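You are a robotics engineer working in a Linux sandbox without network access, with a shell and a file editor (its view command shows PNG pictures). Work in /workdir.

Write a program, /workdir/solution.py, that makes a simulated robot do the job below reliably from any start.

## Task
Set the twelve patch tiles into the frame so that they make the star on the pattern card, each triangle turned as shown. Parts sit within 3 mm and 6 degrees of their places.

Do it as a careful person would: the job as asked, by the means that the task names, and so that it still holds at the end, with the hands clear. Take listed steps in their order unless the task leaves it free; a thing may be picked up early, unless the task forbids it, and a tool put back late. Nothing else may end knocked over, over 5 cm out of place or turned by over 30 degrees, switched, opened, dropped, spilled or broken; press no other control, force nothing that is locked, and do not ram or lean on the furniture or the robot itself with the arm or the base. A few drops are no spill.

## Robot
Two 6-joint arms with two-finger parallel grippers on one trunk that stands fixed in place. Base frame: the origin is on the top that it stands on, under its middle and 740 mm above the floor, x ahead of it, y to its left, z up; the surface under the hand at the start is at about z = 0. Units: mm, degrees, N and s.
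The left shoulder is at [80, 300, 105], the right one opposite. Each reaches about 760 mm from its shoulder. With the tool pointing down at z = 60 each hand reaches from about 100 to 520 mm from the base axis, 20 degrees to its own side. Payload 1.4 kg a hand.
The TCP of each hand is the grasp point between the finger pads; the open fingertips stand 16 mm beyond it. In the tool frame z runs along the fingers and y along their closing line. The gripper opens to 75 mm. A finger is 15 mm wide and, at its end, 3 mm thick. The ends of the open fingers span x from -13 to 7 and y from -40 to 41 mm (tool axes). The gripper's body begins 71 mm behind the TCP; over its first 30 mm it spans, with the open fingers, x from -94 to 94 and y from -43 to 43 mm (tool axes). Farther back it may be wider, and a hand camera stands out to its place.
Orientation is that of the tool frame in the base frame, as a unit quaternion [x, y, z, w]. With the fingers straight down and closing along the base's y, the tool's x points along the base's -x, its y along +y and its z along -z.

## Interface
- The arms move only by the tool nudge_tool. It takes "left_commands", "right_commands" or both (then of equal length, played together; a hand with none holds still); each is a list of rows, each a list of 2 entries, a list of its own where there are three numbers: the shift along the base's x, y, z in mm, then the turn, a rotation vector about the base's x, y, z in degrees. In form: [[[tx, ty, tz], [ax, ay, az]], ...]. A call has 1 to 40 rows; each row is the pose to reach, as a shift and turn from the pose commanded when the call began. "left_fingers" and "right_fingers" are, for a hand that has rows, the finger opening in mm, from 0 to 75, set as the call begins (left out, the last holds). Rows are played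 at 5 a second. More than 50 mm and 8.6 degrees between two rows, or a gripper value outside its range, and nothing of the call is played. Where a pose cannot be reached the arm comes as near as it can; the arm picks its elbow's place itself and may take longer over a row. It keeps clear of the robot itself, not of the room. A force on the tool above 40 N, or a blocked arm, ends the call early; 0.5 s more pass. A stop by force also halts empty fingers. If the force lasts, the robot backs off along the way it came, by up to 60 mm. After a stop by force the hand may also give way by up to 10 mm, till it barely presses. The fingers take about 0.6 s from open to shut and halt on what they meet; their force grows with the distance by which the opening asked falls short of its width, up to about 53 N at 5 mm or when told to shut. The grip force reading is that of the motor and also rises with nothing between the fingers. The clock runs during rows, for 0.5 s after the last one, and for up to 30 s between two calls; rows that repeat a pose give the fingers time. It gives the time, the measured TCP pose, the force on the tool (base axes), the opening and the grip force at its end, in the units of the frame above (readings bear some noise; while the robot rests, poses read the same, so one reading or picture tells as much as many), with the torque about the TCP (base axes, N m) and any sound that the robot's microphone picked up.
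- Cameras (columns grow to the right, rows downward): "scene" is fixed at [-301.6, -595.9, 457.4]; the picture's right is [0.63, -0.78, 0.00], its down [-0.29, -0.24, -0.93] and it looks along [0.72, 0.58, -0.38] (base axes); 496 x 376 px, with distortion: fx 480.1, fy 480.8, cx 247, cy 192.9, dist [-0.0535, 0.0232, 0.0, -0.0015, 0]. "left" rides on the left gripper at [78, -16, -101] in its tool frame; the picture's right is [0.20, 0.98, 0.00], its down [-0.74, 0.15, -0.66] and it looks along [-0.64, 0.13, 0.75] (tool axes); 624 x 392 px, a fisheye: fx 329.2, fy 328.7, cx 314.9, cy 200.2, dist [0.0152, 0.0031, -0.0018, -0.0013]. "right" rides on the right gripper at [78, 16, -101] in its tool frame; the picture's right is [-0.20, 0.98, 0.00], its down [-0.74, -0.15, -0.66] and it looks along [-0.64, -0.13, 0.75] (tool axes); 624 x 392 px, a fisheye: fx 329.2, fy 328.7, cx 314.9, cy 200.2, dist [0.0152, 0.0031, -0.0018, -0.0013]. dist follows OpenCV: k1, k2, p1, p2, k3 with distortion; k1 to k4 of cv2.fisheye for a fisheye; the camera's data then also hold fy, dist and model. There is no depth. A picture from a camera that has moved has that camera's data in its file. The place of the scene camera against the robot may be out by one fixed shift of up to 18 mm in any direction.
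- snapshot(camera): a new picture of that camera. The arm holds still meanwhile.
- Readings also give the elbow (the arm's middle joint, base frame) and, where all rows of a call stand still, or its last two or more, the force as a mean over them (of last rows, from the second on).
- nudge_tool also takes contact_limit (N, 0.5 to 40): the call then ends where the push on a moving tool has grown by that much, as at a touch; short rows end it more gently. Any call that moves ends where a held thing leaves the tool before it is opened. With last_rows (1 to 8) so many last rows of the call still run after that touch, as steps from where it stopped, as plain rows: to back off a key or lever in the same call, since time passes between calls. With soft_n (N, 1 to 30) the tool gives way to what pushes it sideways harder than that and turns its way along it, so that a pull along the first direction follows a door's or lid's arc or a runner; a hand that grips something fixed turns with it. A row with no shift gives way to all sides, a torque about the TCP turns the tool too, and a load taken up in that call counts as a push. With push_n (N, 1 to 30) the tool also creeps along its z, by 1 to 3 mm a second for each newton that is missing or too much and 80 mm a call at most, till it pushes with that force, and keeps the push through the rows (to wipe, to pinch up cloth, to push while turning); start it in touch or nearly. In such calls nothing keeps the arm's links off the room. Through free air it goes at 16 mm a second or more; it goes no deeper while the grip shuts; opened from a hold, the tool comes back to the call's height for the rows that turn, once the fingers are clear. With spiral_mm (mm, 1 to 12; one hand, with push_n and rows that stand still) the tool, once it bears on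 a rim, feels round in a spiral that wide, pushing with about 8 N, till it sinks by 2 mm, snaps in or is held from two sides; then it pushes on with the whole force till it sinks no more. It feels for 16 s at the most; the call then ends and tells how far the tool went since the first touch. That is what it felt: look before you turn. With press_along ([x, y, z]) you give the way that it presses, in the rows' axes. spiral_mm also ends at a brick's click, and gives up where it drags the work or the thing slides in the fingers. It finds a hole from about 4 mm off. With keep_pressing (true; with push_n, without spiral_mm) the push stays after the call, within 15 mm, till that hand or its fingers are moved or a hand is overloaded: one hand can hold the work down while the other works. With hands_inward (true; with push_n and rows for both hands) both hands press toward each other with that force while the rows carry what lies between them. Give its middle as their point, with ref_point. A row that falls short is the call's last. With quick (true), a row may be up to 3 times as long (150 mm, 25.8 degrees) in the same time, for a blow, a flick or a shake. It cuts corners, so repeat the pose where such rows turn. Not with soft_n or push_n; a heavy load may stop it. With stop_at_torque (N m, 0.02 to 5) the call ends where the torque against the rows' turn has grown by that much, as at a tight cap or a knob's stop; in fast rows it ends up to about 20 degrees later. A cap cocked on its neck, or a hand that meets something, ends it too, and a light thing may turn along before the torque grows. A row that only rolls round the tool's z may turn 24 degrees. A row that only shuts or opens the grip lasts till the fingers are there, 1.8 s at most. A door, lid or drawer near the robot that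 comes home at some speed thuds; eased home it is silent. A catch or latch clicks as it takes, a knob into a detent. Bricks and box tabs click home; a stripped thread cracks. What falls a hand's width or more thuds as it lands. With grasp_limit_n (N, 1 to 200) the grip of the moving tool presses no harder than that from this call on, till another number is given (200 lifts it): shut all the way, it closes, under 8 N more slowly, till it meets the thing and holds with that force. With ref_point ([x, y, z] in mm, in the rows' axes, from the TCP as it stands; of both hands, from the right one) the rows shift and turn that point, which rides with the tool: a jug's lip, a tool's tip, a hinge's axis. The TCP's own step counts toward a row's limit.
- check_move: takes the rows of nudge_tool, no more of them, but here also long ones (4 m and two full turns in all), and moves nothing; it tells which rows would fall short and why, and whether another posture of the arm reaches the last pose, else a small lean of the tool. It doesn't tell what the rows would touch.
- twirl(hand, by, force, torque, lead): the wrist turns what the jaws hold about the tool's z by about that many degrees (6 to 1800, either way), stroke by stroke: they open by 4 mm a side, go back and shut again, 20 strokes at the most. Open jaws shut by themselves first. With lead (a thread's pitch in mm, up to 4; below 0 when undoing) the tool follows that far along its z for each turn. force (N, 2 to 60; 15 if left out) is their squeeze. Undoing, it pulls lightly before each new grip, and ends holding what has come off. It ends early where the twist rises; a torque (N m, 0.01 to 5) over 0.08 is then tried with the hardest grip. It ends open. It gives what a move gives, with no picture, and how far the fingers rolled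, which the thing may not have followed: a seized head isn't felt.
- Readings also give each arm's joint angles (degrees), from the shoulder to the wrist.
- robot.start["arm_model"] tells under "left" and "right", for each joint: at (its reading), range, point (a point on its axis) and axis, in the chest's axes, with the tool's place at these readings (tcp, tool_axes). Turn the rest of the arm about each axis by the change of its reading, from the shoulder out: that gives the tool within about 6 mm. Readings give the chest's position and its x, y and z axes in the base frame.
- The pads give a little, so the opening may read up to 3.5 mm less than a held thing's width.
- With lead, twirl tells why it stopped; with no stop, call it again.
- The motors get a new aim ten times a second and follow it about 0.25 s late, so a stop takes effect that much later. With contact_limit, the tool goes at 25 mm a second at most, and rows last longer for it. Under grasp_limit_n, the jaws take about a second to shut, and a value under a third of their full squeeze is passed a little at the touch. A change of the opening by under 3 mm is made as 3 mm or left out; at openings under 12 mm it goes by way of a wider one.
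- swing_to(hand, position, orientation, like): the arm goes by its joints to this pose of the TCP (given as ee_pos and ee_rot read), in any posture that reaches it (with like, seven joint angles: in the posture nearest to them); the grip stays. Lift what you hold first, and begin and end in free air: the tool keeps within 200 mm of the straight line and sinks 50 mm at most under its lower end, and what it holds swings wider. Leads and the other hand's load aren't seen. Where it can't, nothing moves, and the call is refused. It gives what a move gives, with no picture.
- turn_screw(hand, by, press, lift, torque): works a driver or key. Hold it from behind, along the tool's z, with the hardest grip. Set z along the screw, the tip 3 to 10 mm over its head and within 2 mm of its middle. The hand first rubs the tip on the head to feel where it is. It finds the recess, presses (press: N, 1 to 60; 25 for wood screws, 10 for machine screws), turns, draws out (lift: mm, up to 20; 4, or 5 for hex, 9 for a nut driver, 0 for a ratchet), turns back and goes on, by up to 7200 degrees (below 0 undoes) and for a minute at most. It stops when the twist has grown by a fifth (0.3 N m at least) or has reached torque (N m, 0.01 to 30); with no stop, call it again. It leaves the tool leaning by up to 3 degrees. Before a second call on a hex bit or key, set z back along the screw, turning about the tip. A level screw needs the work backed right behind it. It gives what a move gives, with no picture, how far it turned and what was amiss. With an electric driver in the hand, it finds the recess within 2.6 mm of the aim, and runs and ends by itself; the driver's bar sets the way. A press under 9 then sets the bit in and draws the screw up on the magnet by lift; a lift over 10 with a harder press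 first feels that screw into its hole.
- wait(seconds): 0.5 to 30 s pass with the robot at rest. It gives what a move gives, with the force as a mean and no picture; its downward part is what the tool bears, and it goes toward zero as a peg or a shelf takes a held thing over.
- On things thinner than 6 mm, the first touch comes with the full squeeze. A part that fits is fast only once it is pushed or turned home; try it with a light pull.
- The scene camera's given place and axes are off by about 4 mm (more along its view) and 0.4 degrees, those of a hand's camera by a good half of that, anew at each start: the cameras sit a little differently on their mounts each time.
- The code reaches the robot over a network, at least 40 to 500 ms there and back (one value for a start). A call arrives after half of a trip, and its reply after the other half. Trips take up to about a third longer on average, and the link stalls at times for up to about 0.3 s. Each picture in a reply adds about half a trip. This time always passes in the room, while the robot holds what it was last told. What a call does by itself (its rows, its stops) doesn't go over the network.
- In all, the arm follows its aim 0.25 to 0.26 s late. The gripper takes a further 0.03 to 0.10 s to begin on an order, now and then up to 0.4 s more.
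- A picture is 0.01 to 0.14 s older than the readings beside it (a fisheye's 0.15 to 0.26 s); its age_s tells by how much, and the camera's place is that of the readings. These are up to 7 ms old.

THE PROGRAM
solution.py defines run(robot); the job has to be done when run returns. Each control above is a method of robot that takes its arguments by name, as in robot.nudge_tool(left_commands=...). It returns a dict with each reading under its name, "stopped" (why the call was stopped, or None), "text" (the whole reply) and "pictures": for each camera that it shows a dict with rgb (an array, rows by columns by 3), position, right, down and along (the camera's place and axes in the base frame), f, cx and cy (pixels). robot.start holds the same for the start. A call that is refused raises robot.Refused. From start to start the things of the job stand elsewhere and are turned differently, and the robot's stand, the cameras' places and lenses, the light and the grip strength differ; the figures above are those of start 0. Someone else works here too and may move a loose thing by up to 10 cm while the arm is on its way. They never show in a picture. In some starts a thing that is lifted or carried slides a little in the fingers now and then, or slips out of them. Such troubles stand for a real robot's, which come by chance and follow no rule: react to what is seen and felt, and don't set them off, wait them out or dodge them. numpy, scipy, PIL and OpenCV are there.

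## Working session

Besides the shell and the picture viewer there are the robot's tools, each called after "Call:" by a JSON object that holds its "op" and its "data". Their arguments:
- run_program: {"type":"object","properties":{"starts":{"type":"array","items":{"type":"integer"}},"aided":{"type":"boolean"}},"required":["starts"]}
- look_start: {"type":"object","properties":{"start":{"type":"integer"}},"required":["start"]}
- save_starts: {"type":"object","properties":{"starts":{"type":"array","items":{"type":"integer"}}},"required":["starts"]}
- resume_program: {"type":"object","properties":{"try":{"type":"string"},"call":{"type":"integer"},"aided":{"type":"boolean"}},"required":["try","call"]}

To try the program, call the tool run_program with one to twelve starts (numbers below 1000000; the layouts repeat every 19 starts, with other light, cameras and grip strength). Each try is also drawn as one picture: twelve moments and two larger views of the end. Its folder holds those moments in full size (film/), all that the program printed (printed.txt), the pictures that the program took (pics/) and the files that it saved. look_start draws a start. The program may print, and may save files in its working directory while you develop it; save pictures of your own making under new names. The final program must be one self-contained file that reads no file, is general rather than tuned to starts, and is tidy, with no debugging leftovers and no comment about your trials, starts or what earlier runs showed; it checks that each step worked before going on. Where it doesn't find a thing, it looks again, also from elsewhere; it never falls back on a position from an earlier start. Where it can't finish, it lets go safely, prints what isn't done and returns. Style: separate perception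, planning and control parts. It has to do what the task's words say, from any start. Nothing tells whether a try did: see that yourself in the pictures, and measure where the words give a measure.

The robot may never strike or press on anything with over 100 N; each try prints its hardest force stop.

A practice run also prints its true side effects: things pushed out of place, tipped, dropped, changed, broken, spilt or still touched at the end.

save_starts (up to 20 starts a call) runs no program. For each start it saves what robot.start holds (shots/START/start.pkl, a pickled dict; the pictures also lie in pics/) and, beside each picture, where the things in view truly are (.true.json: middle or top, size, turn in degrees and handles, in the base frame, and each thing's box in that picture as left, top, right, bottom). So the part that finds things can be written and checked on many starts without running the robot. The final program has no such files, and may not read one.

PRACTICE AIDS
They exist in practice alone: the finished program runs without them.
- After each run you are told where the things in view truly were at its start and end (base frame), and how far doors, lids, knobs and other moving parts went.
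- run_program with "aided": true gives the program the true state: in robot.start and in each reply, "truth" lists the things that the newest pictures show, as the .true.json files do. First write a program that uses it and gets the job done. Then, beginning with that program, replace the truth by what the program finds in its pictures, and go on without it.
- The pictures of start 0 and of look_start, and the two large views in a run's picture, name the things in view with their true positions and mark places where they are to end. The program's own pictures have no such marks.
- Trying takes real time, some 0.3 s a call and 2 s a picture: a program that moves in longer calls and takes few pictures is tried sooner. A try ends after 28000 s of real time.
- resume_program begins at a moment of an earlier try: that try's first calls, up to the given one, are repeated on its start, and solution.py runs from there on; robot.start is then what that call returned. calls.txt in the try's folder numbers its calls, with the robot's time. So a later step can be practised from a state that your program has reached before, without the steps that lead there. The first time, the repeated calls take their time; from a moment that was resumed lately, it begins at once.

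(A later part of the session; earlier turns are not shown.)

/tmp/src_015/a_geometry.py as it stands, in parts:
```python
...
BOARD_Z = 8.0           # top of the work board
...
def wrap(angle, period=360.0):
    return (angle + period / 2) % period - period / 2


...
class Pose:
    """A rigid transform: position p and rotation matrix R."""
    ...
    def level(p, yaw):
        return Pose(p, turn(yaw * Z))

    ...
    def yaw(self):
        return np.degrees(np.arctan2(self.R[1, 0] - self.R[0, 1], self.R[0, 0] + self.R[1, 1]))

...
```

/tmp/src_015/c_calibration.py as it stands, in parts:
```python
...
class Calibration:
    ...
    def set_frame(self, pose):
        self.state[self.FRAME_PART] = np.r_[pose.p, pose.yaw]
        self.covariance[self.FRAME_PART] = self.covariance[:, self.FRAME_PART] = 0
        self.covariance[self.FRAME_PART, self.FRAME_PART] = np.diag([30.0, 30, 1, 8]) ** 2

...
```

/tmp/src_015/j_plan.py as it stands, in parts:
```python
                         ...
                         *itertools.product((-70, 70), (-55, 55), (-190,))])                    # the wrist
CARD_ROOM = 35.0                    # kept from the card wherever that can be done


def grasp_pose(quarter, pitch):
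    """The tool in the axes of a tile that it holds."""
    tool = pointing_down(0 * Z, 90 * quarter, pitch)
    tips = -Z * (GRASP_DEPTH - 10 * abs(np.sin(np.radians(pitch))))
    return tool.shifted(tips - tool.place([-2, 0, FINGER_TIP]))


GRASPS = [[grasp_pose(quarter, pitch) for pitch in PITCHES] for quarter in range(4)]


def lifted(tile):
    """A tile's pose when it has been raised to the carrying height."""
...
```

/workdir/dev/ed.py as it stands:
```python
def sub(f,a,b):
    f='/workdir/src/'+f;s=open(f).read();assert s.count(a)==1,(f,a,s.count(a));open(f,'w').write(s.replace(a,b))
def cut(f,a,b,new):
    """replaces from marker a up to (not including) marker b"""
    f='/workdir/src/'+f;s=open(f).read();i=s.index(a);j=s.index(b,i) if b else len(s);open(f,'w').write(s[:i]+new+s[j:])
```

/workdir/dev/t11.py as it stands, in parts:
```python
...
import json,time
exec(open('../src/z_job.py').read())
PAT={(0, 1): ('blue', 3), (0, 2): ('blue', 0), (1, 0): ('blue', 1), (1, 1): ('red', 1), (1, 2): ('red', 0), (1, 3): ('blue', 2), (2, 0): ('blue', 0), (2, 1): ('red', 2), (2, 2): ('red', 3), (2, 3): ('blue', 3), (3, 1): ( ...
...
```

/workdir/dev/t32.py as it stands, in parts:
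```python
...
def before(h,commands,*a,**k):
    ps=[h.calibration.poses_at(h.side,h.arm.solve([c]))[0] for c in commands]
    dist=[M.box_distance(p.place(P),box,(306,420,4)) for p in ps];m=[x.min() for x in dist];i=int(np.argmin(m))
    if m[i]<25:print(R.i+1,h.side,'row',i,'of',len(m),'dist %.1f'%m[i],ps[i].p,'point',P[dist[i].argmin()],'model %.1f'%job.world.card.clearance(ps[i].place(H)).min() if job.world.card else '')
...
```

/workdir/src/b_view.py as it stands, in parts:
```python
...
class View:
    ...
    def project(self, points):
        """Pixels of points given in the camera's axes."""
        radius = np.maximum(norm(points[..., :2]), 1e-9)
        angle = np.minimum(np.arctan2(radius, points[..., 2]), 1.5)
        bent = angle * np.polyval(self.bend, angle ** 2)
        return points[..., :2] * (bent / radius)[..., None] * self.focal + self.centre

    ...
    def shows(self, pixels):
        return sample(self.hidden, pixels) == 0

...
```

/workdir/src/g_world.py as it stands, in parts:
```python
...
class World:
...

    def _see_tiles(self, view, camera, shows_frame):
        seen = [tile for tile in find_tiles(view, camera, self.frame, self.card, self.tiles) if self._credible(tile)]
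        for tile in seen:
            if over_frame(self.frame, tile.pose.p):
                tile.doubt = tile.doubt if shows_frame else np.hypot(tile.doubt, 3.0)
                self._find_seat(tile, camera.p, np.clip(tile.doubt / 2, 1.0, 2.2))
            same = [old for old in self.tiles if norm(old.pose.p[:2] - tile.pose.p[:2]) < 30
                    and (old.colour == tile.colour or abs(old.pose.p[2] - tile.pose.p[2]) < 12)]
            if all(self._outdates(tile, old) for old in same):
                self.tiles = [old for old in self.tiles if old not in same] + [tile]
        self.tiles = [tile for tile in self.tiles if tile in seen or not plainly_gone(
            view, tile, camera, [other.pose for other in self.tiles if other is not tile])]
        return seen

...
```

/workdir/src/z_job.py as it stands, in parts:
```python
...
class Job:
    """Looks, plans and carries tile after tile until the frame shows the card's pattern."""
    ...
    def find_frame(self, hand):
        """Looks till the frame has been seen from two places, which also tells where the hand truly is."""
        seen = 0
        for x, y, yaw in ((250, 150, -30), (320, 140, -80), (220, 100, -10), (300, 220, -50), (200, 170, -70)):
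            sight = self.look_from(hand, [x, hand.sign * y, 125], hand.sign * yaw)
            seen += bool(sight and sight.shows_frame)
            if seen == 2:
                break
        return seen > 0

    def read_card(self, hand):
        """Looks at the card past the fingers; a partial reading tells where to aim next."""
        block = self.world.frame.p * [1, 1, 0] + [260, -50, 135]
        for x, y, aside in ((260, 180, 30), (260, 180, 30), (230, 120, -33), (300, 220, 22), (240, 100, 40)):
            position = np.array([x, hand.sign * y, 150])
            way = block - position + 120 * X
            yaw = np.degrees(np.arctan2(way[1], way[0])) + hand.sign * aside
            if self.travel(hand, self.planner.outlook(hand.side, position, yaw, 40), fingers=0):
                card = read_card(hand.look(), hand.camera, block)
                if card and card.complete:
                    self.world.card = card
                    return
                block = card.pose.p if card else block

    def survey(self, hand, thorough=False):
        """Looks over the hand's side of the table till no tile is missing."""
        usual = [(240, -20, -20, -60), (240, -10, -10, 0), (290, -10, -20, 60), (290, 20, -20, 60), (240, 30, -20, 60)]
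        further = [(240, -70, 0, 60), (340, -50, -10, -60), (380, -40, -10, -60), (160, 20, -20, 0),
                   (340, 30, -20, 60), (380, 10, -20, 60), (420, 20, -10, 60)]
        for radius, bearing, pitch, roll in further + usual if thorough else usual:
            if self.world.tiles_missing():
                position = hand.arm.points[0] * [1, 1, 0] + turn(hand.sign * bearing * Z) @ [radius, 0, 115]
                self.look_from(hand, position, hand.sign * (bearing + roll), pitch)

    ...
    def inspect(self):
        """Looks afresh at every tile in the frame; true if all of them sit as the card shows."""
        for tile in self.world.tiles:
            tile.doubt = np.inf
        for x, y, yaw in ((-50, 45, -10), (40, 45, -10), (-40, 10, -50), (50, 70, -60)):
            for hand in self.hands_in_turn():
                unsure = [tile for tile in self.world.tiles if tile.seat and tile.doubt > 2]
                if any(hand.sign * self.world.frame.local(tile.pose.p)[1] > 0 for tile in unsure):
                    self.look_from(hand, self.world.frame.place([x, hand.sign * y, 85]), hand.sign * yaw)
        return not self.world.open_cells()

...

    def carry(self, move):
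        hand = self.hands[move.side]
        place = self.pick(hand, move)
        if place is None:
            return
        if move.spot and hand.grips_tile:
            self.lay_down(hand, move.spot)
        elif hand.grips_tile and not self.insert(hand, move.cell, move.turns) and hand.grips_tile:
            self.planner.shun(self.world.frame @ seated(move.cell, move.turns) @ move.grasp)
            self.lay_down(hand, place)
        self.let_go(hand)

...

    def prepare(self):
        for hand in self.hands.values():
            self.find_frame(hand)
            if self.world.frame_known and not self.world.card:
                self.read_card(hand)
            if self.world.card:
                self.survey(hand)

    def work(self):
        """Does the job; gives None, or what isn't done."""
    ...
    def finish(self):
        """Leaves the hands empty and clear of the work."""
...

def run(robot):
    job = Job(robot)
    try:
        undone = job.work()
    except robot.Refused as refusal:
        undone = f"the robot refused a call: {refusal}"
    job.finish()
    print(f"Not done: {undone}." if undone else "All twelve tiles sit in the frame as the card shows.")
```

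```bash
cd /workdir && cat dev/replay.py dev/smoke.py dev/ed.py; sed -n '376p;416p;941p' solution.py
```

```text
"""replay.py RUN START [first last] : re-runs the try's own program on its recorded replies, with a trace"""
import sys,glob,pickle,cv2,numpy as np,os,types,time
np.set_printoptions(suppress=True,linewidth=220,precision=1)
class End(Exception):pass
def folder(run,start):return glob.glob('/workdir/runs/%03d_start%s'%(run,start))[0]
def load_log(d):
    L=pickle.load(open(d+'/log.pkl','rb'));P=sorted((f for f in glob.glob(d+'/pics/*.png') if not os.path.basename(f).startswith('000_')),key=lambda f:int(os.path.basename(f).split('_')[0]))
    it=iter(P);files={i:next(it) for i,(n,k,o) in enumerate(L) if n=='snapshot'}
    return L,files
class Fake:
    class Refused(Exception):pass
    def __init__(s,d):s.L,s.files=load_log(d);s.i=0;s.start=s.L[0][2];s.stop=None;[p.update(rgb=cv2.imread(d+'/pics/000_%s.png'%c)[...,::-1]) for c,p in s.start['pictures'].items()]
    def __getattr__(s,n):
        def g(**k):
            s.i+=1
            if s.i>=len(s.L) or (s.stop and s.i>s.stop):raise End
            m,kk,o=s.L[s.i]
            if m!=n:print('DIVERGED at',s.i,m,n);raise End
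            if 'refused' in o:raise s.Refused(o['refused'])
            if n=='snapshot':
                c=k['camera'];o={**o,'pictures':{c:{**o['pictures'][c],'rgb':cv2.imread(s.files[s.i])[...,::-1]}}}
            elif 'clock' in o and 'left_ee_pos' in o:s.last=o
            return o
        return g
def program(d,current=False):
    src=''.join(open(f).read() for f in sorted(glob.glob('/workdir/src/[a-z]_*.py'))) if current else open(d+'/solution.py').read().split('# ---- development recorder')[0]
    M=types.ModuleType('sol');sys.modules['sol']=M;exec(compile(src,'sol','exec'),M.__dict__);M.REC=types.SimpleNamespace(log=[]);return M
def wrap_method(C,name,after,before=None):
    f=getattr(C,name)
    def g(*a,**k):
        b=before(*a,**k) if before else None
        r=f(*a,**k);after(r,b,*a,**k);return r
    setattr(C,name,g)
def trace(M,R,out):
    P=lambda *a:print('%4d'%R.i,*a,file=out)
    S={}
    def w(C,n,after,before=None):
        if hasattr(C,n):wrap_method(C,n,after,before)
    w(M,'fit_frame',lambda r,b,*a:S.setdefault('ff',[]).append('%d/%d'%(r.matched,r.in_sight)))
    w(M.Calibration,'surprise',lambda r,b,*a:S.setdefault('ff',[]).append('s%.1f'%r))
    def looked(r,b,job,hand):
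        W=job.world;x='';f=getattr(r,'shows_frame',None) or bool(getattr(r,'frame',None))
        if hand.held:
            l=W.frame.inverse()@hand.pose@hand.held.pose;c=min(M.CELLS,key=lambda c:M.norm(l.p[:2]-M.cell_centre(c)[:2]))
            x=('held'+str(hand.held.pose.p) if r.held else 'held None')+' rel'+str(l.minus(M.seated(c,round(l.yaw/90))))
        P('    look',hand.side[0],os.path.basename(R.files[R.i])[:-4],hand.pose.p,'frame',f,*S.pop('ff',[]),'seen',len(r.tiles),'known',len(W.tiles),'open',len(W.open_cells()) if W.card else '',x,'F',np.array(R.last[hand.side+'_contact_force']))
    w(M.Job,'look',looked)
    w(M.Job,'carry',lambda *a:None,lambda job,m:P('MOVE',m.side,m.tile.colour,m.tile.pose.p,'yaw %.0f tilt %.1f'%(m.tile.pose.yaw,m.tile.pose.tilt),m.tile.seat,'->',m.cell,m.turns,'pitch %.0f'%np.degrees(np.arcsin(np.hypot(*m.grasp.R[:2,2])))))
    for n in('pick','line_up','insert','close_on','inspect','sight_tile','find_frame'):
        w(M.Job,n,lambda r,b,*a,n=n:(n not in('sight_tile','close_on','line_up') or not r) and P('  '+n,bool(r)))
    for n in('put_back','lay_down','survey','read_card'):w(M.Job,n,lambda *a,**k:None,lambda *a,n=n,**k:P('  '+n))
    w(M.Job,'travel',lambda r,b,job,hand,goal,*a,**k:r or P('  travel failed',goal and goal.p))
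    w(M.Hand,'can_follow',lambda r,*a:r or P('  cannot follow'))
    w(M.Hand,'shut',lambda r,b,h:P('    shut',h.opening))
if __name__=='__main__':
    d=folder(int(sys.argv[1]),sys.argv[2]);R=Fake(d);M=program(d);out=open('/tmp/trace_%s_%s.txt'%(sys.argv[1],sys.argv[2]),'w');trace(M,R,out)
    if len(sys.argv)>3:R.stop=int(sys.argv[3])
    try:M.run(R)
    except End:pass
"""runs the current program on an old try's replies until it diverges: catches plain errors"""
import sys;sys.path.insert(0,'/workdir/dev')
from replay import *
d=folder(int(sys.argv[1]),sys.argv[2]);R=Fake(d);M=program(d,True);trace(M,R,sys.stdout);R.stop=int(sys.argv[3])
try:M.run(R)
except End:pass
def sub(f,a,b):
    f='/workdir/src/'+f;s=open(f).read();assert s.count(a)==1,(f,a,s.count(a));open(f,'w').write(s.replace(a,b))
def cut(f,a,b,new):
    """replaces from marker a up to (not including) marker b"""
    f='/workdir/src/'+f;s=open(f).read();i=s.index(a);j=s.index(b,i) if b else len(s);open(f,'w').write(s[:i]+new+s[j:])
    offset = offsets[best] + stride * np.clip((after - before) / np.maximum(2 * (2 * top - before - after), 1e-6), -1, 1)
            slope = np.stack([((view.project(at + 0.1 * axis) - pixels) * normal).sum(1) / 0.1 for axis in (X, Y, Z)], 1)
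            self.calibration.set_frame(Pose.level([*found.p[:2], BOARD_Z], before.yaw + wrap(found.yaw - before.yaw, 90)))
```

```bash
cd /workdir && cp -r src /tmp/src_before_tidy && PYTHONPATH=dev python3 - <<'E'
from ed import *
sub('b_view.py','''    offset = offsets[best] + stride * np.clip((after - before) / np.maximum(2 * (2 * top - before - after), 1e-6), -1, 1)
''','''    vertex = (after - before) / np.maximum(2 * (2 * top - before - after), 1e-6)
    offset = offsets[best] + stride * np.clip(vertex, -1, 1)
''')
sub('b_view.py','''            slope = np.stack([((view.project(at + 0.1 * axis) - pixels) * normal).sum(1) / 0.1 for axis in (X, Y, Z)], 1)
''','''            nudged = np.stack([view.project(at + 0.1 * axis) - pixels for axis in (X, Y, Z)], 1)
            slope = (nudged * normal[:, None]).sum(2) / 0.1
''')
sub('g_world.py','''            self.calibration.set_frame(Pose.level([*found.p[:2], BOARD_Z], before.yaw + wrap(found.yaw - before.yaw, 90)))
''','''            yaw = before.yaw + wrap(found.yaw - before.yaw, 90)
            self.calibration.set_frame(Pose.level([*found.p[:2], BOARD_Z], yaw))
''')
sub('j_plan.py','''CARD_ROOM = 35.0                    # kept from the card wherever that can be done
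''','''CARD_ROOM = 35.0                    # kept from the card wherever that can be done

# Places from which the left hand looks, one after the other; the right hand's are their mirror image.
# For the frame: x, y and yaw.
FRAME_LOOKS = ((250, 150, -30), (320, 140, -80), (220, 100, -10), (300, 220, -50), (200, 170, -70))
# For the card: x, y and how far the hand is turned aside, so that the fingers don't hide it.
CARD_LOOKS = ((260, 180, 30), (260, 180, 30), (230, 120, -33), (300, 220, 22), (240, 100, 40))
# For loose tiles: radius and bearing from the arm's foot, pitch and roll.
TILE_LOOKS = ((240, -20, -20, -60), (240, -10, -10, 0), (290, -10, -20, 60), (290, 20, -20, 60), (240, 30, -20, 60))
FURTHER_TILE_LOOKS = ((240, -70, 0, 60), (340, -50, -10, -60), (380, -40, -10, -60), (160, 20, -20, 0),
                      (340, 30, -20, 60), (380, 10, -20, 60), (420, 20, -10, 60))
# For the tiles in the frame: x and y in the frame's axes, and yaw.
SEAT_LOOKS = ((-50, 45, -10), (40, 45, -10), (-40, 10, -50), (50, 70, -60))
''')
sub('z_job.py','for x, y, yaw in ((250, 150, -30), (320, 140, -80), (220, 100, -10), (300, 220, -50), (200, 170, -70)):','for x, y, yaw in FRAME_LOOKS:')
sub('z_job.py','for x, y, aside in ((260, 180, 30), (260, 180, 30), (230, 120, -33), (300, 220, 22), (240, 100, 40)):','for x, y, aside in CARD_LOOKS:')
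sub('z_job.py','''        usual = [(240, -20, -20, -60), (240, -10, -10, 0), (290, -10, -20, 60), (290, 20, -20, 60), (240, 30, -20, 60)]
        further = [(240, -70, 0, 60), (340, -50, -10, -60), (380, -40, -10, -60), (160, 20, -20, 0),
                   (340, 30, -20, 60), (380, 10, -20, 60), (420, 20, -10, 60)]
        for radius, bearing, pitch, roll in further + usual if thorough else usual:
''','''        for radius, bearing, pitch, roll in FURTHER_TILE_LOOKS + TILE_LOOKS if thorough else TILE_LOOKS:
''')
sub('z_job.py','for x, y, yaw in ((-50, 45, -10), (40, 45, -10), (-40, 10, -50), (50, 70, -60)):','for x, y, yaw in SEAT_LOOKS:')
sub('z_job.py','''        """Looks at the card past the fingers; a partial reading tells where to aim next."""
''','''        """Looks for the card behind the frame; a partial reading tells where to aim next."""
''')
sub('z_job.py','''    def carry(self, move):
''','''    def carry(self, move):
        """Makes a move; a tile that won't go into its pocket is put back where it lay."""
''')
sub('z_job.py','''    def prepare(self):
''','''    def prepare(self):
        """Finds the frame, the pattern and the tiles."""
''')
sub('g_world.py','''    def _see_tiles(self, view, camera, shows_frame):
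''','''    def _see_tiles(self, view, camera, shows_frame):
        """Notes the tiles that a picture shows, and forgets those that are no longer where they were."""
''')
cut('z_job.py','def run(robot):',None,'''def run(robot):
    job = Job(robot)
    try:
        undone = job.work()
    except (robot.Refused, ValueError) as error:
        undone = f"the work was broken off, as a move was refused or couldn't be worked out ({error})"
    print(f"Not done: {undone}." if undone else "All twelve tiles sit in the frame as the card shows.")
    try:
        job.finish()
    except robot.Refused as refusal:
        print(f"Not done: the hands aren't clear of the work ({refusal}).")
''')
E
dev/build.sh && export OMP_NUM_THREADS=1 OPENBLAS_NUM_THREADS=1 && (python3 dev/smoke.py 23 39 400 > /tmp/s39.txt & python3 dev/smoke.py 23 37 400 > /tmp/s37.txt; wait); diff /tmp/s39.txt /tmp/trace_23_39.txt; diff /tmp/s37.txt /tmp/trace_23_37.txt
```

```text
1654 solution.py
201d200
< All twelve tiles sit in the frame as the card shows.
157d156
< All twelve tiles sit in the frame as the card shows.
```

Call:
{"op": "run_program", "data": {"starts": [41,43,44,45,46,47,48,49,50,52,58,61]}}

```text
start 41: the program ran to its end; ended at 562 s after 268 calls; force stops 0; side effects: none; picture: runs/024_start41/film.png
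truly, at the start (base frame, mm): red patch tile middle [435.0, -249.0, 18.0], turned 115.0 degrees; blue patch tile middle [437.0, -396.0, 18.0], turned 132.0 degrees; blue patch tile middle [380.0, 125.0, 18.0], turned -179.0 degrees; red patch tile middle [442.0, 297.0, 18.0], turned 78.0 degrees; blue patch tile middle [282.0, 294.0, 18.0], turned 58.0 degrees; blue patch tile middle [306.0, -353.0, 18.0], turned 155.0 degrees; red patch tile middle [364.0, 240.0, 18.0], turned -105.0 degrees; blue patch tile middle [352.0, -446.0, 18.0], turned 27.0 degrees; blue patch tile middle [233.0, -389.0, 18.0], turned -68.0 degrees; red patch tile middle [170.0, -238.0, 18.0], turned -97.0 degrees; blue patch tile middle [202.0, 267.0, 18.0], turned -8.0 degrees; label feeder middle [281.0, 260.0, -84.0], turned -90.0 degrees; patch frame middle [295.0, -70.0, 23.0], turned -90.0 degrees; purple work board middle [295.0, -70.0, 4.0], turned -90.0 degrees; star pattern card middle [582.0, -38.0, 133.0], turned -91.0 degrees; grooved post middle [406.0, 306.0, -278.0], turned -95.0 degrees
truly, at the end (base frame, mm): red patch tile middle [324.0, -100.0, 28.0], turned 0.0 degrees; blue patch tile middle [385.0, -40.0, 28.0], turned -90.0 degrees; blue patch tile middle [204.0, -100.0, 28.0], turned 90.0 degrees; red patch tile middle [324.0, -40.0, 28.0], turned 89.0 degrees; blue patch tile middle [205.0, -40.0, 28.0], turned 180.0 degrees; blue patch tile middle [265.0, -160.0, 28.0], turned -90.0 degrees; red patch tile middle [265.0, -40.0, 28.0], turned 180.0 degrees; blue patch tile middle [324.0, -160.0, 28.0], turned -180.0 degrees; blue patch tile middle [385.0, -100.0, 28.0], turned 0.0 degrees; red patch tile middle [265.0, -100.0, 28.0], turned -90.0 degrees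; blue patch tile middle [265.0, 20.0, 28.0], turned -1.0 degrees; blue patch tile middle [324.0, 20.0, 28.0], turned 90.0 degrees; label feeder middle [281.0, 260.0, -84.0], turned -90.0 degrees; patch frame middle [295.0, -70.0, 23.0], turned -90.0 degrees; purple work board middle [295.0, -70.0, 4.0], turned -90.0 degrees; grooved post middle [321.0, 304.0, -278.0], turned -82.0 degrees
All twelve tiles sit in the frame as the card shows.

start 43: the program ran to its end; ended at 472 s after 251 calls; force stops 0; side effects: none; picture: runs/024_start43/film.png
truly, at the start (base frame, mm): red patch tile middle [478.0, -257.0, 18.0], turned 29.0 degrees; blue patch tile middle [497.0, -389.0, 18.0], turned -124.0 degrees; blue patch tile middle [449.0, 107.0, 18.0], turned -94.0 degrees; red patch tile middle [261.0, 295.0, 18.0], turned 34.0 degrees; blue patch tile middle [250.0, 125.0, 18.0], turned -91.0 degrees; blue patch tile middle [391.0, -444.0, 18.0], turned 71.0 degrees; red patch tile middle [380.0, 234.0, 18.0], turned 23.0 degrees; blue patch tile middle [241.0, -281.0, 18.0], turned -38.0 degrees; blue patch tile middle [225.0, -420.0, 18.0], turned -61.0 degrees; red patch tile middle [361.0, -329.0, 18.0], turned 15.0 degrees; blue patch tile middle [319.0, 109.0, 18.0], turned -69.0 degrees; blue patch tile middle [268.0, 211.0, 18.0], turned -174.0 degrees; patch frame middle [345.0, -70.0, 23.0], turned -90.0 degrees; purple work board middle [345.0, -70.0, 4.0], turned -90.0 degrees; star pattern card middle [641.0, -94.0, 133.0], turned -90.0 degrees
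truly, at the end (base frame, mm): red patch tile middle [315.0, -100.0, 28.0], turned -90.0 degrees; blue patch tile middle [435.0, -40.0, 28.0], turned -90.0 degrees; blue patch tile middle [375.0, 20.0, 28.0], turned 90.0 degrees; red patch tile middle [315.0, -40.0, 28.0], turned 180.0 degrees; blue patch tile middle [315.0, 20.0, 28.0], turned 0.0 degrees; blue patch tile middle [375.0, -160.0, 28.0], turned -180.0 degrees; red patch tile middle [375.0, -40.0, 28.0], turned 90.0 degrees; blue patch tile middle [435.0, -100.0, 28.0], turned 0.0 degrees; blue patch tile middle [315.0, -160.0, 28.0], turned -90.0 degrees; red patch tile middle [375.0, -100.0, 28.0], turned 0.0 degrees; blue patch tile middle [255.0, -100.0, 28.0], turned 90.0 degrees; blue patch tile middle [255.0, -40.0, 28.0], turned -180.0 degrees; patch frame middle [345.0, -70.0, 23.0], turned -90.0 degrees; purple work board middle [345.0, -70.0, 4.0], turned -90.0 degrees; star pattern card middle [641.0, -94.0, 133.0], turned -90.0 degrees
All twelve tiles sit in the frame as the card shows.

start 44: the program ran to its end; ended at 461 s after 261 calls; force stops 0; side effects: none; picture: runs/024_start44/film.png
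truly, at the start (base frame, mm): red patch tile middle [394.0, -199.0, 18.0], turned 78.0 degrees; blue patch tile middle [431.0, -379.0, 18.0], turned 96.0 degrees; blue patch tile middle [381.0, 185.0, 18.0], turned -179.0 degrees; red patch tile middle [342.0, 284.0, 18.0], turned -87.0 degrees; blue patch tile middle [387.0, 350.0, 18.0], turned 77.0 degrees; blue patch tile middle [274.0, -286.0, 18.0], turned 67.0 degrees; red patch tile middle [460.0, 299.0, 15.0], turned 111.0 degrees; blue patch tile middle [414.0, -280.0, 18.0], turned -137.0 degrees; blue patch tile middle [172.0, -394.0, 18.0], turned 150.0 degrees; red patch tile middle [360.0, -398.0, 18.0], turned 14.0 degrees; blue patch tile middle [291.0, 212.0, 18.0], turned -103.0 degrees; blue patch tile middle [243.0, 323.0, 18.0], turned -88.0 degrees; label feeder middle [281.0, 310.0, -84.0], turned -90.0 degrees; patch frame middle [295.0, -20.0, 23.0], turned -90.0 degrees; purple work board middle [295.0, -20.0, 4.0], turned -90.0 degrees; star pattern card middle [573.0, -3.0, 133.0], turned -90.0 degrees
truly, at the end (base frame, mm): red patch tile middle [325.0, -50.0, 28.0], turned 0.0 degrees; blue patch tile middle [205.0, -50.0, 28.0], turned 90.0 degrees; blue patch tile middle [205.0, 10.0, 28.0], turned 180.0 degrees; red patch tile middle [265.0, -50.0, 28.0], turned -90.0 degrees; blue patch tile middle [265.0, 70.0, 28.0], turned 0.0 degrees; blue patch tile middle [325.0, -110.0, 28.0], turned -180.0 degrees; red patch tile middle [325.0, 10.0, 28.0], turned 90.0 degrees; blue patch tile middle [265.0, -110.0, 28.0], turned -90.0 degrees; blue patch tile middle [385.0, -50.0, 28.0], turned 0.0 degrees; red patch tile middle [265.0, 10.0, 28.0], turned -180.0 degrees; blue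 patch tile middle [385.0, 10.0, 28.0], turned -90.0 degrees; blue patch tile middle [325.0, 70.0, 28.0], turned 90.0 degrees; label feeder middle [281.0, 310.0, -84.0], turned -90.0 degrees; patch frame middle [295.0, -20.0, 23.0], turned -90.0 degrees; purple work board middle [295.0, -20.0, 4.0], turned -90.0 degrees; grooved post middle [321.0, 354.0, -278.0], turned -82.0 degrees
All twelve tiles sit in the frame as the card shows.

start 45: the program ran to its end; ended at 490 s after 249 calls; force stops 0; side effects: none; picture: runs/024_start45/film.png
truly, at the start (base frame, mm): red patch tile middle [404.0, -210.0, 18.0], turned 46.0 degrees; blue patch tile middle [428.0, -299.0, 18.0], turned -68.0 degrees; blue patch tile middle [350.0, 153.0, 18.0], turned -173.0 degrees; red patch tile middle [208.0, 355.0, 18.0], turned 99.0 degrees; blue patch tile middle [224.0, 180.0, 18.0], turned 99.0 degrees; blue patch tile middle [324.0, -296.0, 18.0], turned 113.0 degrees; red patch tile middle [452.0, 293.0, 17.0], turned 124.0 degrees; blue patch tile middle [180.0, -239.0, 18.0], turned -3.0 degrees; blue patch tile middle [231.0, -396.0, 18.0], turned -113.0 degrees; red patch tile middle [383.0, -384.0, 18.0], turned 174.0 degrees; blue patch tile middle [372.0, 304.0, 18.0], turned 13.0 degrees; blue patch tile middle [281.0, 280.0, 18.0], turned 35.0 degrees; label feeder middle [281.0, 310.0, -84.0], turned -90.0 degrees; patch frame middle [295.0, -20.0, 23.0], turned -90.0 degrees; purple work board middle [295.0, -20.0, 4.0], turned -90.0 degrees; star pattern card middle [594.0, 3.0, 133.0], turned -83.0 degrees
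truly, at the end (base frame, mm): red patch tile middle [325.0, -50.0, 28.0], turned 0.0 degrees; blue patch tile middle [385.0, -50.0, 28.0], turned 0.0 degrees; blue patch tile middle [385.0, 10.0, 28.0], turned -90.0 degrees; red patch tile middle [265.0, 10.0, 28.0], turned -180.0 degrees; blue patch tile middle [325.0, 70.0, 28.0], turned 90.0 degrees; blue patch tile middle [325.0, -110.0, 28.0], turned 180.0 degrees; red patch tile middle [325.0, 10.0, 28.0], turned 90.0 degrees; blue patch tile middle [265.0, -110.0, 28.0], turned -90.0 degrees; blue patch tile middle [205.0, -50.0, 28.0], turned 90.0 degrees; red patch tile middle [265.0, -50.0, 28.0], turned -90.0 degrees; blue patch tile middle [205.0, 10.0, 28.0], turned 180.0 degrees; blue patch tile middle [265.0, 70.0, 28.0], turned 0.0 degrees; label feeder middle [281.0, 310.0, -84.0], turned -90.0 degrees; patch frame middle [295.0, -20.0, 23.0], turned -90.0 degrees; purple work board middle [295.0, -20.0, 4.0], turned -90.0 degrees; grooved post middle [321.0, 354.0, -278.0], turned -82.0 degrees
All twelve tiles sit in the frame as the card shows.

start 46: the program ran to its end; ended at 500 s after 292 calls; force stops 0; side effects: none; picture: runs/024_start46/film.png
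truly, at the start (base frame, mm): red patch tile middle [467.0, -227.0, 18.0], turned -101.0 degrees; blue patch tile middle [463.0, -367.0, 18.0], turned -49.0 degrees; blue patch tile middle [442.0, 194.0, 18.0], turned -11.0 degrees; red patch tile middle [260.0, 324.0, 18.0], turned 98.0 degrees; blue patch tile middle [280.0, 253.0, 18.0], turned 107.0 degrees; blue patch tile middle [300.0, -235.0, 18.0], turned -162.0 degrees; red patch tile middle [341.0, 345.0, 18.0], turned 78.0 degrees; blue patch tile middle [363.0, -379.0, 18.0], turned 162.0 degrees; blue patch tile middle [247.0, -376.0, 18.0], turned 61.0 degrees; red patch tile middle [218.0, -283.0, 18.0], turned -156.0 degrees; blue patch tile middle [340.0, 175.0, 18.0], turned -173.0 degrees; blue patch tile middle [445.0, 359.0, 18.0], turned 11.0 degrees; teal work board middle [300.0, -365.0, -118.0], turned -90.0 degrees; patch frame middle [345.0, -20.0, 23.0], turned -90.0 degrees; purple work board middle [345.0, -20.0, 4.0], turned -90.0 degrees; star pattern card middle [640.0, -32.0, 133.0], turned -90.0 degrees
truly, at the end (base frame, mm): red patch tile middle [375.0, -50.0, 28.0], turned 0.0 degrees; blue patch tile middle [435.0, -49.0, 28.0], turned 0.0 degrees; blue patch tile middle [435.0, 10.0, 28.0], turned -90.0 degrees; red patch tile middle [315.0, 10.0, 28.0], turned -180.0 degrees; blue patch tile middle [375.0, 70.0, 28.0], turned 90.0 degrees; blue patch tile middle [315.0, -110.0, 28.0], turned -90.0 degrees; red patch tile middle [375.0, 10.0, 28.0], turned 90.0 degrees; blue patch tile middle [375.0, -109.0, 28.0], turned 180.0 degrees; blue patch tile middle [255.0, -50.0, 28.0], turned 90.0 degrees; red patch tile middle [315.0, -50.0, 28.0], turned -90.0 degrees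; blue patch tile middle [255.0, 10.0, 28.0], turned 180.0 degrees; blue patch tile middle [315.0, 70.0, 28.0], turned 0.0 degrees; teal work board middle [300.0, -365.0, -118.0], turned -90.0 degrees; patch frame middle [345.0, -20.0, 23.0], turned -90.0 degrees; purple work board middle [345.0, -20.0, 4.0], turned -90.0 degrees
All twelve tiles sit in the frame as the card shows.

start 47: the program ran to its end; ended at 556 s after 248 calls; force stops 0; side effects: none; picture: runs/024_start47/film.png
truly, at the start (base frame, mm): red patch tile middle [384.0, -195.0, 18.0], turned -56.0 degrees; blue patch tile middle [373.0, -281.0, 18.0], turned 111.0 degrees; blue patch tile middle [424.0, 154.0, 18.0], turned 26.0 degrees; red patch tile middle [213.0, 329.0, 18.0], turned -37.0 degrees; blue patch tile middle [165.0, 192.0, 18.0], turned -25.0 degrees; blue patch tile middle [453.0, -278.0, 17.0], turned -173.0 degrees; red patch tile middle [461.0, 295.0, 15.0], turned -126.0 degrees; blue patch tile middle [274.0, -370.0, 18.0], turned -78.0 degrees; blue patch tile middle [194.0, -355.0, 18.0], turned 91.0 degrees; red patch tile middle [212.0, -213.0, 18.0], turned 69.0 degrees; blue patch tile middle [340.0, 343.0, 18.0], turned 73.0 degrees; blue patch tile middle [283.0, 175.0, 18.0], turned 108.0 degrees; patch frame middle [295.0, -20.0, 23.0], turned -90.0 degrees; purple work board middle [295.0, -20.0, 4.0], turned -90.0 degrees; star pattern card middle [582.0, -23.0, 133.0], turned -91.0 degrees
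truly, at the end (base frame, mm): red patch tile middle [325.0, -50.0, 28.0], turned 0.0 degrees; blue patch tile middle [266.0, -110.0, 28.0], turned -90.0 degrees; blue patch tile middle [385.0, 10.0, 28.0], turned -91.0 degrees; red patch tile middle [265.0, 10.0, 28.0], turned -180.0 degrees; blue patch tile middle [325.0, 70.0, 28.0], turned 90.0 degrees; blue patch tile middle [325.0, -110.0, 28.0], turned -180.0 degrees; red patch tile middle [265.0, -50.0, 28.0], turned -90.0 degrees; blue patch tile middle [385.0, -50.0, 28.0], turned 1.0 degrees; blue patch tile middle [205.0, -50.0, 28.0], turned 89.0 degrees; red patch tile middle [325.0, 10.0, 28.0], turned 90.0 degrees; blue patch tile middle [265.0, 70.0, 28.0], turned 0.0 degrees; blue patch tile middle [205.0, 10.0, 28.0], turned -180.0 degrees; patch frame middle [295.0, -20.0, 23.0], turned -90.0 degrees; purple work board middle [295.0, -20.0, 4.0], turned -90.0 degrees; star pattern card middle [582.0, -23.0, 133.0], turned -91.0 degrees
All twelve tiles sit in the frame as the card shows.

start 48: the program ran to its end; ended at 419 s after 241 calls; force stops 0; side effects: none; picture: runs/024_start48/film.png
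truly, at the start (base frame, mm): red patch tile middle [467.0, -223.0, 18.0], turned -9.0 degrees; blue patch tile middle [370.0, -293.0, 18.0], turned 150.0 degrees; blue patch tile middle [441.0, 151.0, 18.0], turned 97.0 degrees; red patch tile middle [401.0, 362.0, 18.0], turned 104.0 degrees; blue patch tile middle [186.0, 195.0, 17.0], turned 25.0 degrees; blue patch tile middle [179.0, -218.0, 15.0], turned 25.0 degrees; red patch tile middle [284.0, 330.0, 18.0], turned 79.0 degrees; blue patch tile middle [348.0, -211.0, 18.0], turned -180.0 degrees; blue patch tile middle [209.0, -370.0, 18.0], turned 81.0 degrees; red patch tile middle [324.0, -388.0, 18.0], turned -83.0 degrees; blue patch tile middle [463.0, 287.0, 18.0], turned 23.0 degrees; blue patch tile middle [322.0, 194.0, 18.0], turned 39.0 degrees; label feeder middle [331.0, 310.0, -84.0], turned -90.0 degrees; patch frame middle [345.0, -20.0, 23.0], turned -90.0 degrees; purple work board middle [345.0, -20.0, 4.0], turned -90.0 degrees; star pattern card middle [631.0, 70.0, 133.0], turned -93.0 degrees
truly, at the end (base frame, mm): red patch tile middle [315.0, -50.0, 28.0], turned -90.0 degrees; blue patch tile middle [375.0, -110.0, 28.0], turned 180.0 degrees; blue patch tile middle [375.0, 70.0, 28.0], turned 90.0 degrees; red patch tile middle [315.0, 10.0, 28.0], turned -180.0 degrees; blue patch tile middle [255.0, 10.0, 28.0], turned -180.0 degrees; blue patch tile middle [435.0, -50.0, 28.0], turned 0.0 degrees; red patch tile middle [375.0, 10.0, 28.0], turned 90.0 degrees; blue patch tile middle [255.0, -50.0, 28.0], turned 89.0 degrees; blue patch tile middle [315.0, -110.0, 28.0], turned -90.0 degrees; red patch tile middle [375.0, -50.0, 28.0], turned 0.0 degrees; blue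 patch tile middle [435.0, 10.0, 28.0], turned -90.0 degrees; blue patch tile middle [315.0, 70.0, 28.0], turned 0.0 degrees; label feeder middle [331.0, 310.0, -84.0], turned -90.0 degrees; patch frame middle [345.0, -20.0, 23.0], turned -90.0 degrees; purple work board middle [345.0, -20.0, 4.0], turned -90.0 degrees; grooved post middle [371.0, 354.0, -278.0], turned -82.0 degrees
All twelve tiles sit in the frame as the card shows.

start 49: the program ran to its end; ended at 466 s after 259 calls; force stops 0; side effects: none; picture: runs/024_start49/film.png
truly, at the start (base frame, mm): red patch tile middle [430.0, -265.0, 18.0], turned -83.0 degrees; blue patch tile middle [309.0, -252.0, 18.0], turned 168.0 degrees; blue patch tile middle [486.0, 105.0, 18.0], turned 13.0 degrees; red patch tile middle [250.0, 213.0, 18.0], turned -4.0 degrees; blue patch tile middle [458.0, -438.0, 18.0], turned 52.0 degrees; red patch tile middle [411.0, 255.0, 18.0], turned -108.0 degrees; blue patch tile middle [233.0, -282.0, 18.0], turned 139.0 degrees; blue patch tile middle [186.0, -393.0, 17.0], turned -35.0 degrees; red patch tile middle [343.0, -397.0, 18.0], turned 72.0 degrees; blue patch tile middle [494.0, 300.0, 18.0], turned 70.0 degrees; blue patch tile middle [323.0, 259.0, 18.0], turned 128.0 degrees; label feeder middle [331.0, 260.0, -84.0], turned -90.0 degrees; patch frame middle [345.0, -70.0, 23.0], turned -90.0 degrees; purple work board middle [345.0, -70.0, 4.0], turned -90.0 degrees; star pattern card middle [640.0, -67.0, 133.0], turned -91.0 degrees; grooved post middle [371.0, 304.0, -278.0], turned -82.0 degrees
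truly, at the end (base frame, mm): red patch tile middle [315.0, -100.0, 28.0], turned -90.0 degrees; blue patch tile middle [375.0, -160.0, 28.0], turned 180.0 degrees; blue patch tile middle [315.0, 20.0, 28.0], turned 0.0 degrees; red patch tile middle [375.0, -40.0, 28.0], turned 90.0 degrees; blue patch tile middle [435.0, -40.0, 28.0], turned -90.0 degrees; blue patch tile middle [315.0, -160.0, 28.0], turned -90.0 degrees; red patch tile middle [315.0, -40.0, 28.0], turned -180.0 degrees; blue patch tile middle [435.0, -100.0, 28.0], turned 0.0 degrees; blue patch tile middle [255.0, -100.0, 28.0], turned 90.0 degrees; red patch tile middle [375.0, -100.0, 28.0], turned 0.0 degrees; blue patch tile middle [375.0, 20.0, 28.0], turned 90.0 degrees; blue patch tile middle [255.0, -40.0, 28.0], turned -180.0 degrees; label feeder middle [331.0, 260.0, -84.0], turned -90.0 degrees; patch frame middle [345.0, -70.0, 23.0], turned -90.0 degrees; purple work board middle [345.0, -70.0, 4.0], turned -90.0 degrees; grooved post middle [371.0, 304.0, -278.0], turned -82.0 degrees
All twelve tiles sit in the frame as the card shows.

start 50: the program ran to its end; ended at 459 s after 261 calls; force stops 0; side effects: none; picture: runs/024_start50/film.png
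truly, at the start (base frame, mm): red patch tile middle [467.0, -151.0, 18.0], turned -72.0 degrees; blue patch tile middle [408.0, -320.0, 18.0], turned -143.0 degrees; blue patch tile middle [430.0, 225.0, 18.0], turned -179.0 degrees; red patch tile middle [258.0, 347.0, 18.0], turned 123.0 degrees; blue patch tile middle [209.0, 212.0, 18.0], turned 81.0 degrees; blue patch tile middle [216.0, -228.0, 18.0], turned -173.0 degrees; red patch tile middle [449.0, 293.0, 18.0], turned -29.0 degrees; blue patch tile middle [315.0, -192.0, 18.0], turned -82.0 degrees; blue patch tile middle [211.0, -334.0, 18.0], turned 174.0 degrees; red patch tile middle [330.0, -288.0, 18.0], turned -140.0 degrees; blue patch tile middle [340.0, 225.0, 18.0], turned -173.0 degrees; blue patch tile middle [390.0, 377.0, 18.0], turned -136.0 degrees; teal work board middle [300.0, -315.0, -118.0], turned -90.0 degrees; patch frame middle [345.0, 30.0, 23.0], turned -90.0 degrees; purple work board middle [345.0, 30.0, 4.0], turned -90.0 degrees; star pattern card middle [629.0, 8.0, 133.0], turned -93.0 degrees
truly, at the end (base frame, mm): red patch tile middle [375.0, 0.0, 28.0], turned 0.0 degrees; blue patch tile middle [435.0, 0.0, 28.0], turned 0.0 degrees; blue patch tile middle [315.0, 120.0, 28.0], turned 0.0 degrees; red patch tile middle [375.0, 60.0, 28.0], turned 90.0 degrees; blue patch tile middle [375.0, 121.0, 28.0], turned 90.0 degrees; blue patch tile middle [255.0, 0.0, 28.0], turned 90.0 degrees; red patch tile middle [315.0, 60.0, 28.0], turned -180.0 degrees; blue patch tile middle [315.0, -60.0, 28.0], turned -90.0 degrees; blue patch tile middle [375.0, -60.0, 28.0], turned -180.0 degrees; red patch tile middle [315.0, 0.0, 28.0], turned -90.0 degrees; blue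 patch tile middle [255.0, 60.0, 28.0], turned -180.0 degrees; blue patch tile middle [435.0, 60.0, 28.0], turned -90.0 degrees; teal work board middle [300.0, -315.0, -118.0], turned -90.0 degrees; patch frame middle [345.0, 30.0, 23.0], turned -90.0 degrees; purple work board middle [345.0, 30.0, 4.0], turned -90.0 degrees
All twelve tiles sit in the frame as the card shows.

start 52: the program ran to its end; ended at 439 s after 246 calls; force stops 0; side effects: none; picture: runs/024_start52/film.png
truly, at the start (base frame, mm): red patch tile middle [489.0, -190.0, 18.0], turned -74.0 degrees; blue patch tile middle [443.0, -325.0, 18.0], turned 114.0 degrees; blue patch tile middle [468.0, 211.0, 18.0], turned -11.0 degrees; red patch tile middle [360.0, 237.0, 18.0], turned -41.0 degrees; blue patch tile middle [393.0, 388.0, 18.0], turned -143.0 degrees; blue patch tile middle [409.0, -192.0, 18.0], turned 90.0 degrees; red patch tile middle [477.0, 374.0, 18.0], turned 68.0 degrees; blue patch tile middle [301.0, -152.0, 18.0], turned -114.0 degrees; blue patch tile middle [283.0, -251.0, 18.0], turned -50.0 degrees; red patch tile middle [368.0, -339.0, 18.0], turned 77.0 degrees; blue patch tile middle [250.0, 225.0, 18.0], turned -94.0 degrees; blue patch tile middle [322.0, 385.0, 18.0], turned 13.0 degrees; pin box middle [395.0, -315.0, -105.0], turned -96.0 degrees; teal work board middle [300.0, -315.0, -118.0], turned -90.0 degrees; patch frame middle [345.0, 30.0, 23.0], turned -90.0 degrees; purple work board middle [345.0, 30.0, 4.0], turned -90.0 degrees
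truly, at the end (base frame, mm): red patch tile middle [375.0, 0.0, 28.0], turned 0.0 degrees; blue patch tile middle [255.0, 60.0, 28.0], turned -180.0 degrees; blue patch tile middle [435.0, 0.0, 28.0], turned 0.0 degrees; red patch tile middle [315.0, 60.0, 28.0], turned -180.0 degrees; blue patch tile middle [375.0, 120.0, 28.0], turned 89.0 degrees; blue patch tile middle [375.0, -60.0, 28.0], turned -180.0 degrees; red patch tile middle [375.0, 60.0, 28.0], turned 90.0 degrees; blue patch tile middle [315.0, -60.0, 28.0], turned -89.0 degrees; blue patch tile middle [255.0, 0.0, 28.0], turned 90.0 degrees; red patch tile middle [315.0, 0.0, 28.0], turned -90.0 degrees; blue patch tile middle [435.0, 60.0, 28.0], turned -90.0 degrees; blue patch tile middle [315.0, 120.0, 28.0], turned 0.0 degrees; teal work board middle [300.0, -315.0, -118.0], turned -90.0 degrees; pin box middle [395.0, -315.0, -105.0], turned -96.0 degrees; patch frame middle [345.0, 30.0, 23.0], turned -90.0 degrees; purple work board middle [345.0, 30.0, 4.0], turned -90.0 degrees
All twelve tiles sit in the frame as the card shows.

start 58: the program ran to its end; ended at 621 s after 364 calls; force stops 0; side effects: none; picture: runs/024_start58/film.png
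truly, at the start (base frame, mm): red patch tile middle [433.0, -177.0, 18.0], turned -27.0 degrees; blue patch tile middle [391.0, -342.0, 18.0], turned -162.0 degrees; blue patch tile middle [409.0, 210.0, 18.0], turned 55.0 degrees; red patch tile middle [466.0, 319.0, 18.0], turned 158.0 degrees; blue patch tile middle [250.0, 225.0, 18.0], turned -91.0 degrees; blue patch tile middle [490.0, -275.0, 18.0], turned 142.0 degrees; red patch tile middle [321.0, 391.0, 18.0], turned 14.0 degrees; red patch tile middle [304.0, -323.0, 18.0], turned 88.0 degrees; blue patch tile middle [183.0, 269.0, 16.0], turned 102.0 degrees; blue patch tile middle [324.0, 213.0, 18.0], turned -18.0 degrees; label feeder middle [331.0, 360.0, -84.0], turned -90.0 degrees; patch frame middle [345.0, 30.0, 23.0], turned -90.0 degrees; purple work board middle [345.0, 30.0, 4.0], turned -90.0 degrees; star pattern card middle [625.0, 37.0, 133.0], turned -93.0 degrees
truly, at the end (base frame, mm): red patch tile middle [375.0, 0.0, 28.0], turned 0.0 degrees; blue patch tile middle [315.0, -60.0, 28.0], turned -90.0 degrees; blue patch tile middle [435.0, 0.0, 28.0], turned 0.0 degrees; red patch tile middle [375.0, 60.0, 28.0], turned 90.0 degrees; blue patch tile middle [436.0, 60.0, 28.0], turned -90.0 degrees; blue patch tile middle [375.0, -60.0, 28.0], turned -180.0 degrees; red patch tile middle [316.0, 60.0, 28.0], turned -180.0 degrees; blue patch tile middle [375.0, 120.0, 28.0], turned 90.0 degrees; blue patch tile middle [255.0, 0.0, 28.0], turned 90.0 degrees; red patch tile middle [316.0, 0.0, 28.0], turned -90.0 degrees; blue patch tile middle [256.0, 60.0, 28.0], turned -180.0 degrees; blue patch tile middle [315.0, 120.0, 28.0], turned 0.0 degrees; label feeder middle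 [331.0, 360.0, -84.0], turned -90.0 degrees; patch frame middle [345.0, 30.0, 23.0], turned -90.0 degrees; purple work board middle [345.0, 30.0, 4.0], turned -90.0 degrees
  [call 267] None [" as the arm can: row 1 (row 1: the arm would meet the robot's body; short by 8.0 mm and 2.0 degrees)"]
All twelve tiles sit in the frame as the card shows.

start 61: the program ran to its end; ended at 519 s after 306 calls; force stops 0; side effects: none; picture: runs/024_start61/film.png
truly, at the start (base frame, mm): red patch tile middle [380.0, -165.0, 18.0], turned -83.0 degrees; blue patch tile middle [455.0, -275.0, 16.0], turned 124.0 degrees; blue patch tile middle [393.0, 220.0, 18.0], turned 166.0 degrees; red patch tile middle [205.0, 360.0, 18.0], turned 75.0 degrees; blue patch tile middle [182.0, 289.0, 18.0], turned -114.0 degrees; blue patch tile middle [279.0, -142.0, 18.0], turned -83.0 degrees; red patch tile middle [453.0, 333.0, 17.0], turned -28.0 degrees; blue patch tile middle [170.0, -143.0, 18.0], turned -106.0 degrees; blue patch tile middle [170.0, -345.0, 18.0], turned -83.0 degrees; red patch tile middle [302.0, -263.0, 18.0], turned 108.0 degrees; blue patch tile middle [381.0, 407.0, 18.0], turned -153.0 degrees; blue patch tile middle [276.0, 357.0, 18.0], turned -20.0 degrees; patch frame middle [295.0, 30.0, 23.0], turned -90.0 degrees; purple work board middle [295.0, 30.0, 4.0], turned -90.0 degrees; star pattern card middle [571.0, -12.0, 133.0], turned -89.0 degrees
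truly, at the end (base frame, mm): red patch tile middle [265.0, 61.0, 28.0], turned -180.0 degrees; blue patch tile middle [325.0, -60.0, 28.0], turned -180.0 degrees; blue patch tile middle [265.0, 120.0, 28.0], turned 0.0 degrees; red patch tile middle [265.0, 0.0, 28.0], turned -90.0 degrees; blue patch tile middle [205.0, 60.0, 28.0], turned 180.0 degrees; blue patch tile middle [385.0, 0.0, 28.0], turned 0.0 degrees; red patch tile middle [325.0, 0.0, 28.0], turned 0.0 degrees; blue patch tile middle [265.0, -60.0, 28.0], turned -90.0 degrees; blue patch tile middle [205.0, 1.0, 28.0], turned 90.0 degrees; red patch tile middle [325.0, 61.0, 28.0], turned 90.0 degrees; blue patch tile middle [325.0, 121.0, 28.0], turned 90.0 degrees; blue patch tile middle [385.0, 60.0, 28.0], turned -90.0 degrees; patch frame middle [295.0, 30.0, 23.0], turned -90.0 degrees; purple work board middle [295.0, 30.0, 4.0], turned -90.0 degrees; star pattern card middle [571.0, -12.0, 133.0], turned -89.0 degrees
  [call 114] None [" as the arm can: row 6 (row 6: the arm would meet the robot's body; short by 4.0 mm and 0.0 degrees)"]
  [call 116] None ["as the arm can: row 1 (row 1: the arm would meet the robot's body; short by 10.0 mm and 0.0 degrees)"]
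  [call 128] None ["as the arm can: row 1 (row 1: the arm would meet the robot's body; short by 28.0 mm and 0.0 degrees)"]
  [call 129] None ["as the arm can: row 1 (row 1: the arm would meet the robot's body; short by 24.0 mm and 0.0 degrees)"]
  [call 152] None ["as the arm can: row 3 (row 3: the arm would meet the robot's body; short by 10.0 mm and 1.0 degrees)"]
All twelve tiles sit in the frame as the card shows.
```

```bash
cd /workdir && export OMP_NUM_THREADS=1 OPENBLAS_NUM_THREADS=1; printf '%s\n' 61 58 46 41 | xargs -P2 -I{} python3 dev/dump.py 24 {} >/dev/null; for s in 61 58 46 41; do echo "== $s"; grep -v ' look \|shut\|pick True\|insert True\|find_frame True\|read_card\|MOVE\|cannot follow' /tmp/trace_24_$s.txt | cut -c1-150 | tr '\n' ';'; echo; grep -c MOVE /tmp/trace_24_$s.txt; done; awk '$1>=108 && $1<=165' /tmp/trace_24_61.txt | cut -c1-200
```

```text
== 61
   6   survey;  21   survey; 117   pick False; 155   pick False; 305   inspect True;
14
== 58
   6   survey;  21   survey; 270   pick False; 284   lay_down; 319   lay_down; 363   inspect True;
16
== 46
   6   survey;  21   survey; 171   insert False; 171   lay_down; 291   inspect True;
13
== 41
   6   survey;  21   survey; 146   sight_tile False; 146   pick False; 267   inspect True;
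13
 110     look r 134_right [263.1  58.1  72.2] frame True 294/316 s1.0 seen 5 known 12 open 7  F [ 0.1 -0.1 -1.9]
 111 MOVE right blue [ 166.3 -347.    24.7] yaw 97 tilt 0.4 None -> (0, 1) 3 pitch 0
 113     look r 138_right [ 166.3 -343.2   79.7] frame False 0/0 seen 1 known 12 open 7  F [1.1 0.2 0.4]
 117     look r 143_right [ 163.  -344.3   38. ] frame False 0/0 seen 1 known 12 open 7  F [-0.9  0.3  0.5]
 117   pick False
 118   cannot follow
 119   cannot follow
 120   cannot follow
 121   cannot follow
 122   cannot follow
 123   cannot follow
 124   cannot follow
 125   cannot follow
 126   cannot follow
 127   cannot follow
 131 MOVE left blue [278.8 357.9  28.5] yaw 161 tilt 1.4 None -> (3, 2) 1 pitch 0
 133     look l 160_left [274.2 358.4  79.1] frame True 155/169 s1.4 seen 3 known 12 open 7  F [2.6 0.1 0.7]
 135     look l 162_left [276.6 354.7  31.4] frame True 107/121 s1.4 seen 1 known 12 open 7  F [-0.5  0.   0.7]
 136     shut 43.0
 137   pick True
 139     look l 167_left [386.3  62.3  77.4] frame True 244/255 s1.9 seen 3 known 11 open 7 held[-2.9  0.6  5.4] rel[ 3.   1.2 35.7 -0.   0.1  0.1] F [-5.2  4.1 -2.7]
 141     look l 169_left [384.2  63.   54.5] frame True 188/195 s2.0 seen 4 known 11 open 7 held[-2.9  0.7  5.4] rel[ 1.   1.9 12.7  0.4  0.3  0.2] F [ 0.9 -0.4  0. ]
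 143     look l 171_left [383.   61.3  52.3] frame True 183/195 s1.0 seen 4 known 11 open 7 held[-3.   0.7  5.6] rel[-0.2  0.1 10.4  0.2  0.2 -0.1] F [ 1.8 -1.6  0.5]
 145     look l 174_left [382.5  61.6  45.5] frame True 176/183 s1.4 seen 4 known 11 open 7 held[-3.   0.7  5.7] rel[-0.7  0.1  3.5 -0.2 -0.  -0.2] F [ 1.9 -2.4  6.2]
 145   insert True
 148     look l 177_left [382.4  61.7  73. ] frame True 251/278 s1.5 seen 4 known 12 open 6  F [-0.6  0.  -1.8]
 149 MOVE left blue [187.6 285.6  31.7] yaw 67 tilt 3.8 None -> (2, 3) 3 pitch 0
 151     look l 181_left [187.1 287.8  76. ] frame False 12/12 seen 3 known 12 open 6  F [-0.1 -0.3  1.1]
 155     look l 185_left [181.4 288.1  77. ] frame False 0/7 seen 3 known 12 open 6  F [-0.5  0.9 -1.6]
 155   pick False
 156 MOVE left blue [383.2 408.6  28.8] yaw 27 tilt 0.8 None -> (2, 3) 3 pitch 0
 158     look l 188_left [384.6 405.4  77.5] frame False 0/0 seen 3 known 12 open 6  F [-3.4 -2.6 -0.3]
 160     look l 190_left [381.2 407.8  35.4] frame False 0/0 seen 2 known 12 open 6  F [0.3 0.2 0.8]
 162     shut 43.0
 163   pick True
 165     look l 196_left [321.9 116.8  76.5] frame True 168/168 s1.5 seen 4 known 11 open 6 held[-1.4  0.5  5.6] rel[-1.3 -1.6 34.6 -0.1 -0.3 -0.1] F [-1.4  0.9 -0.2]
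```

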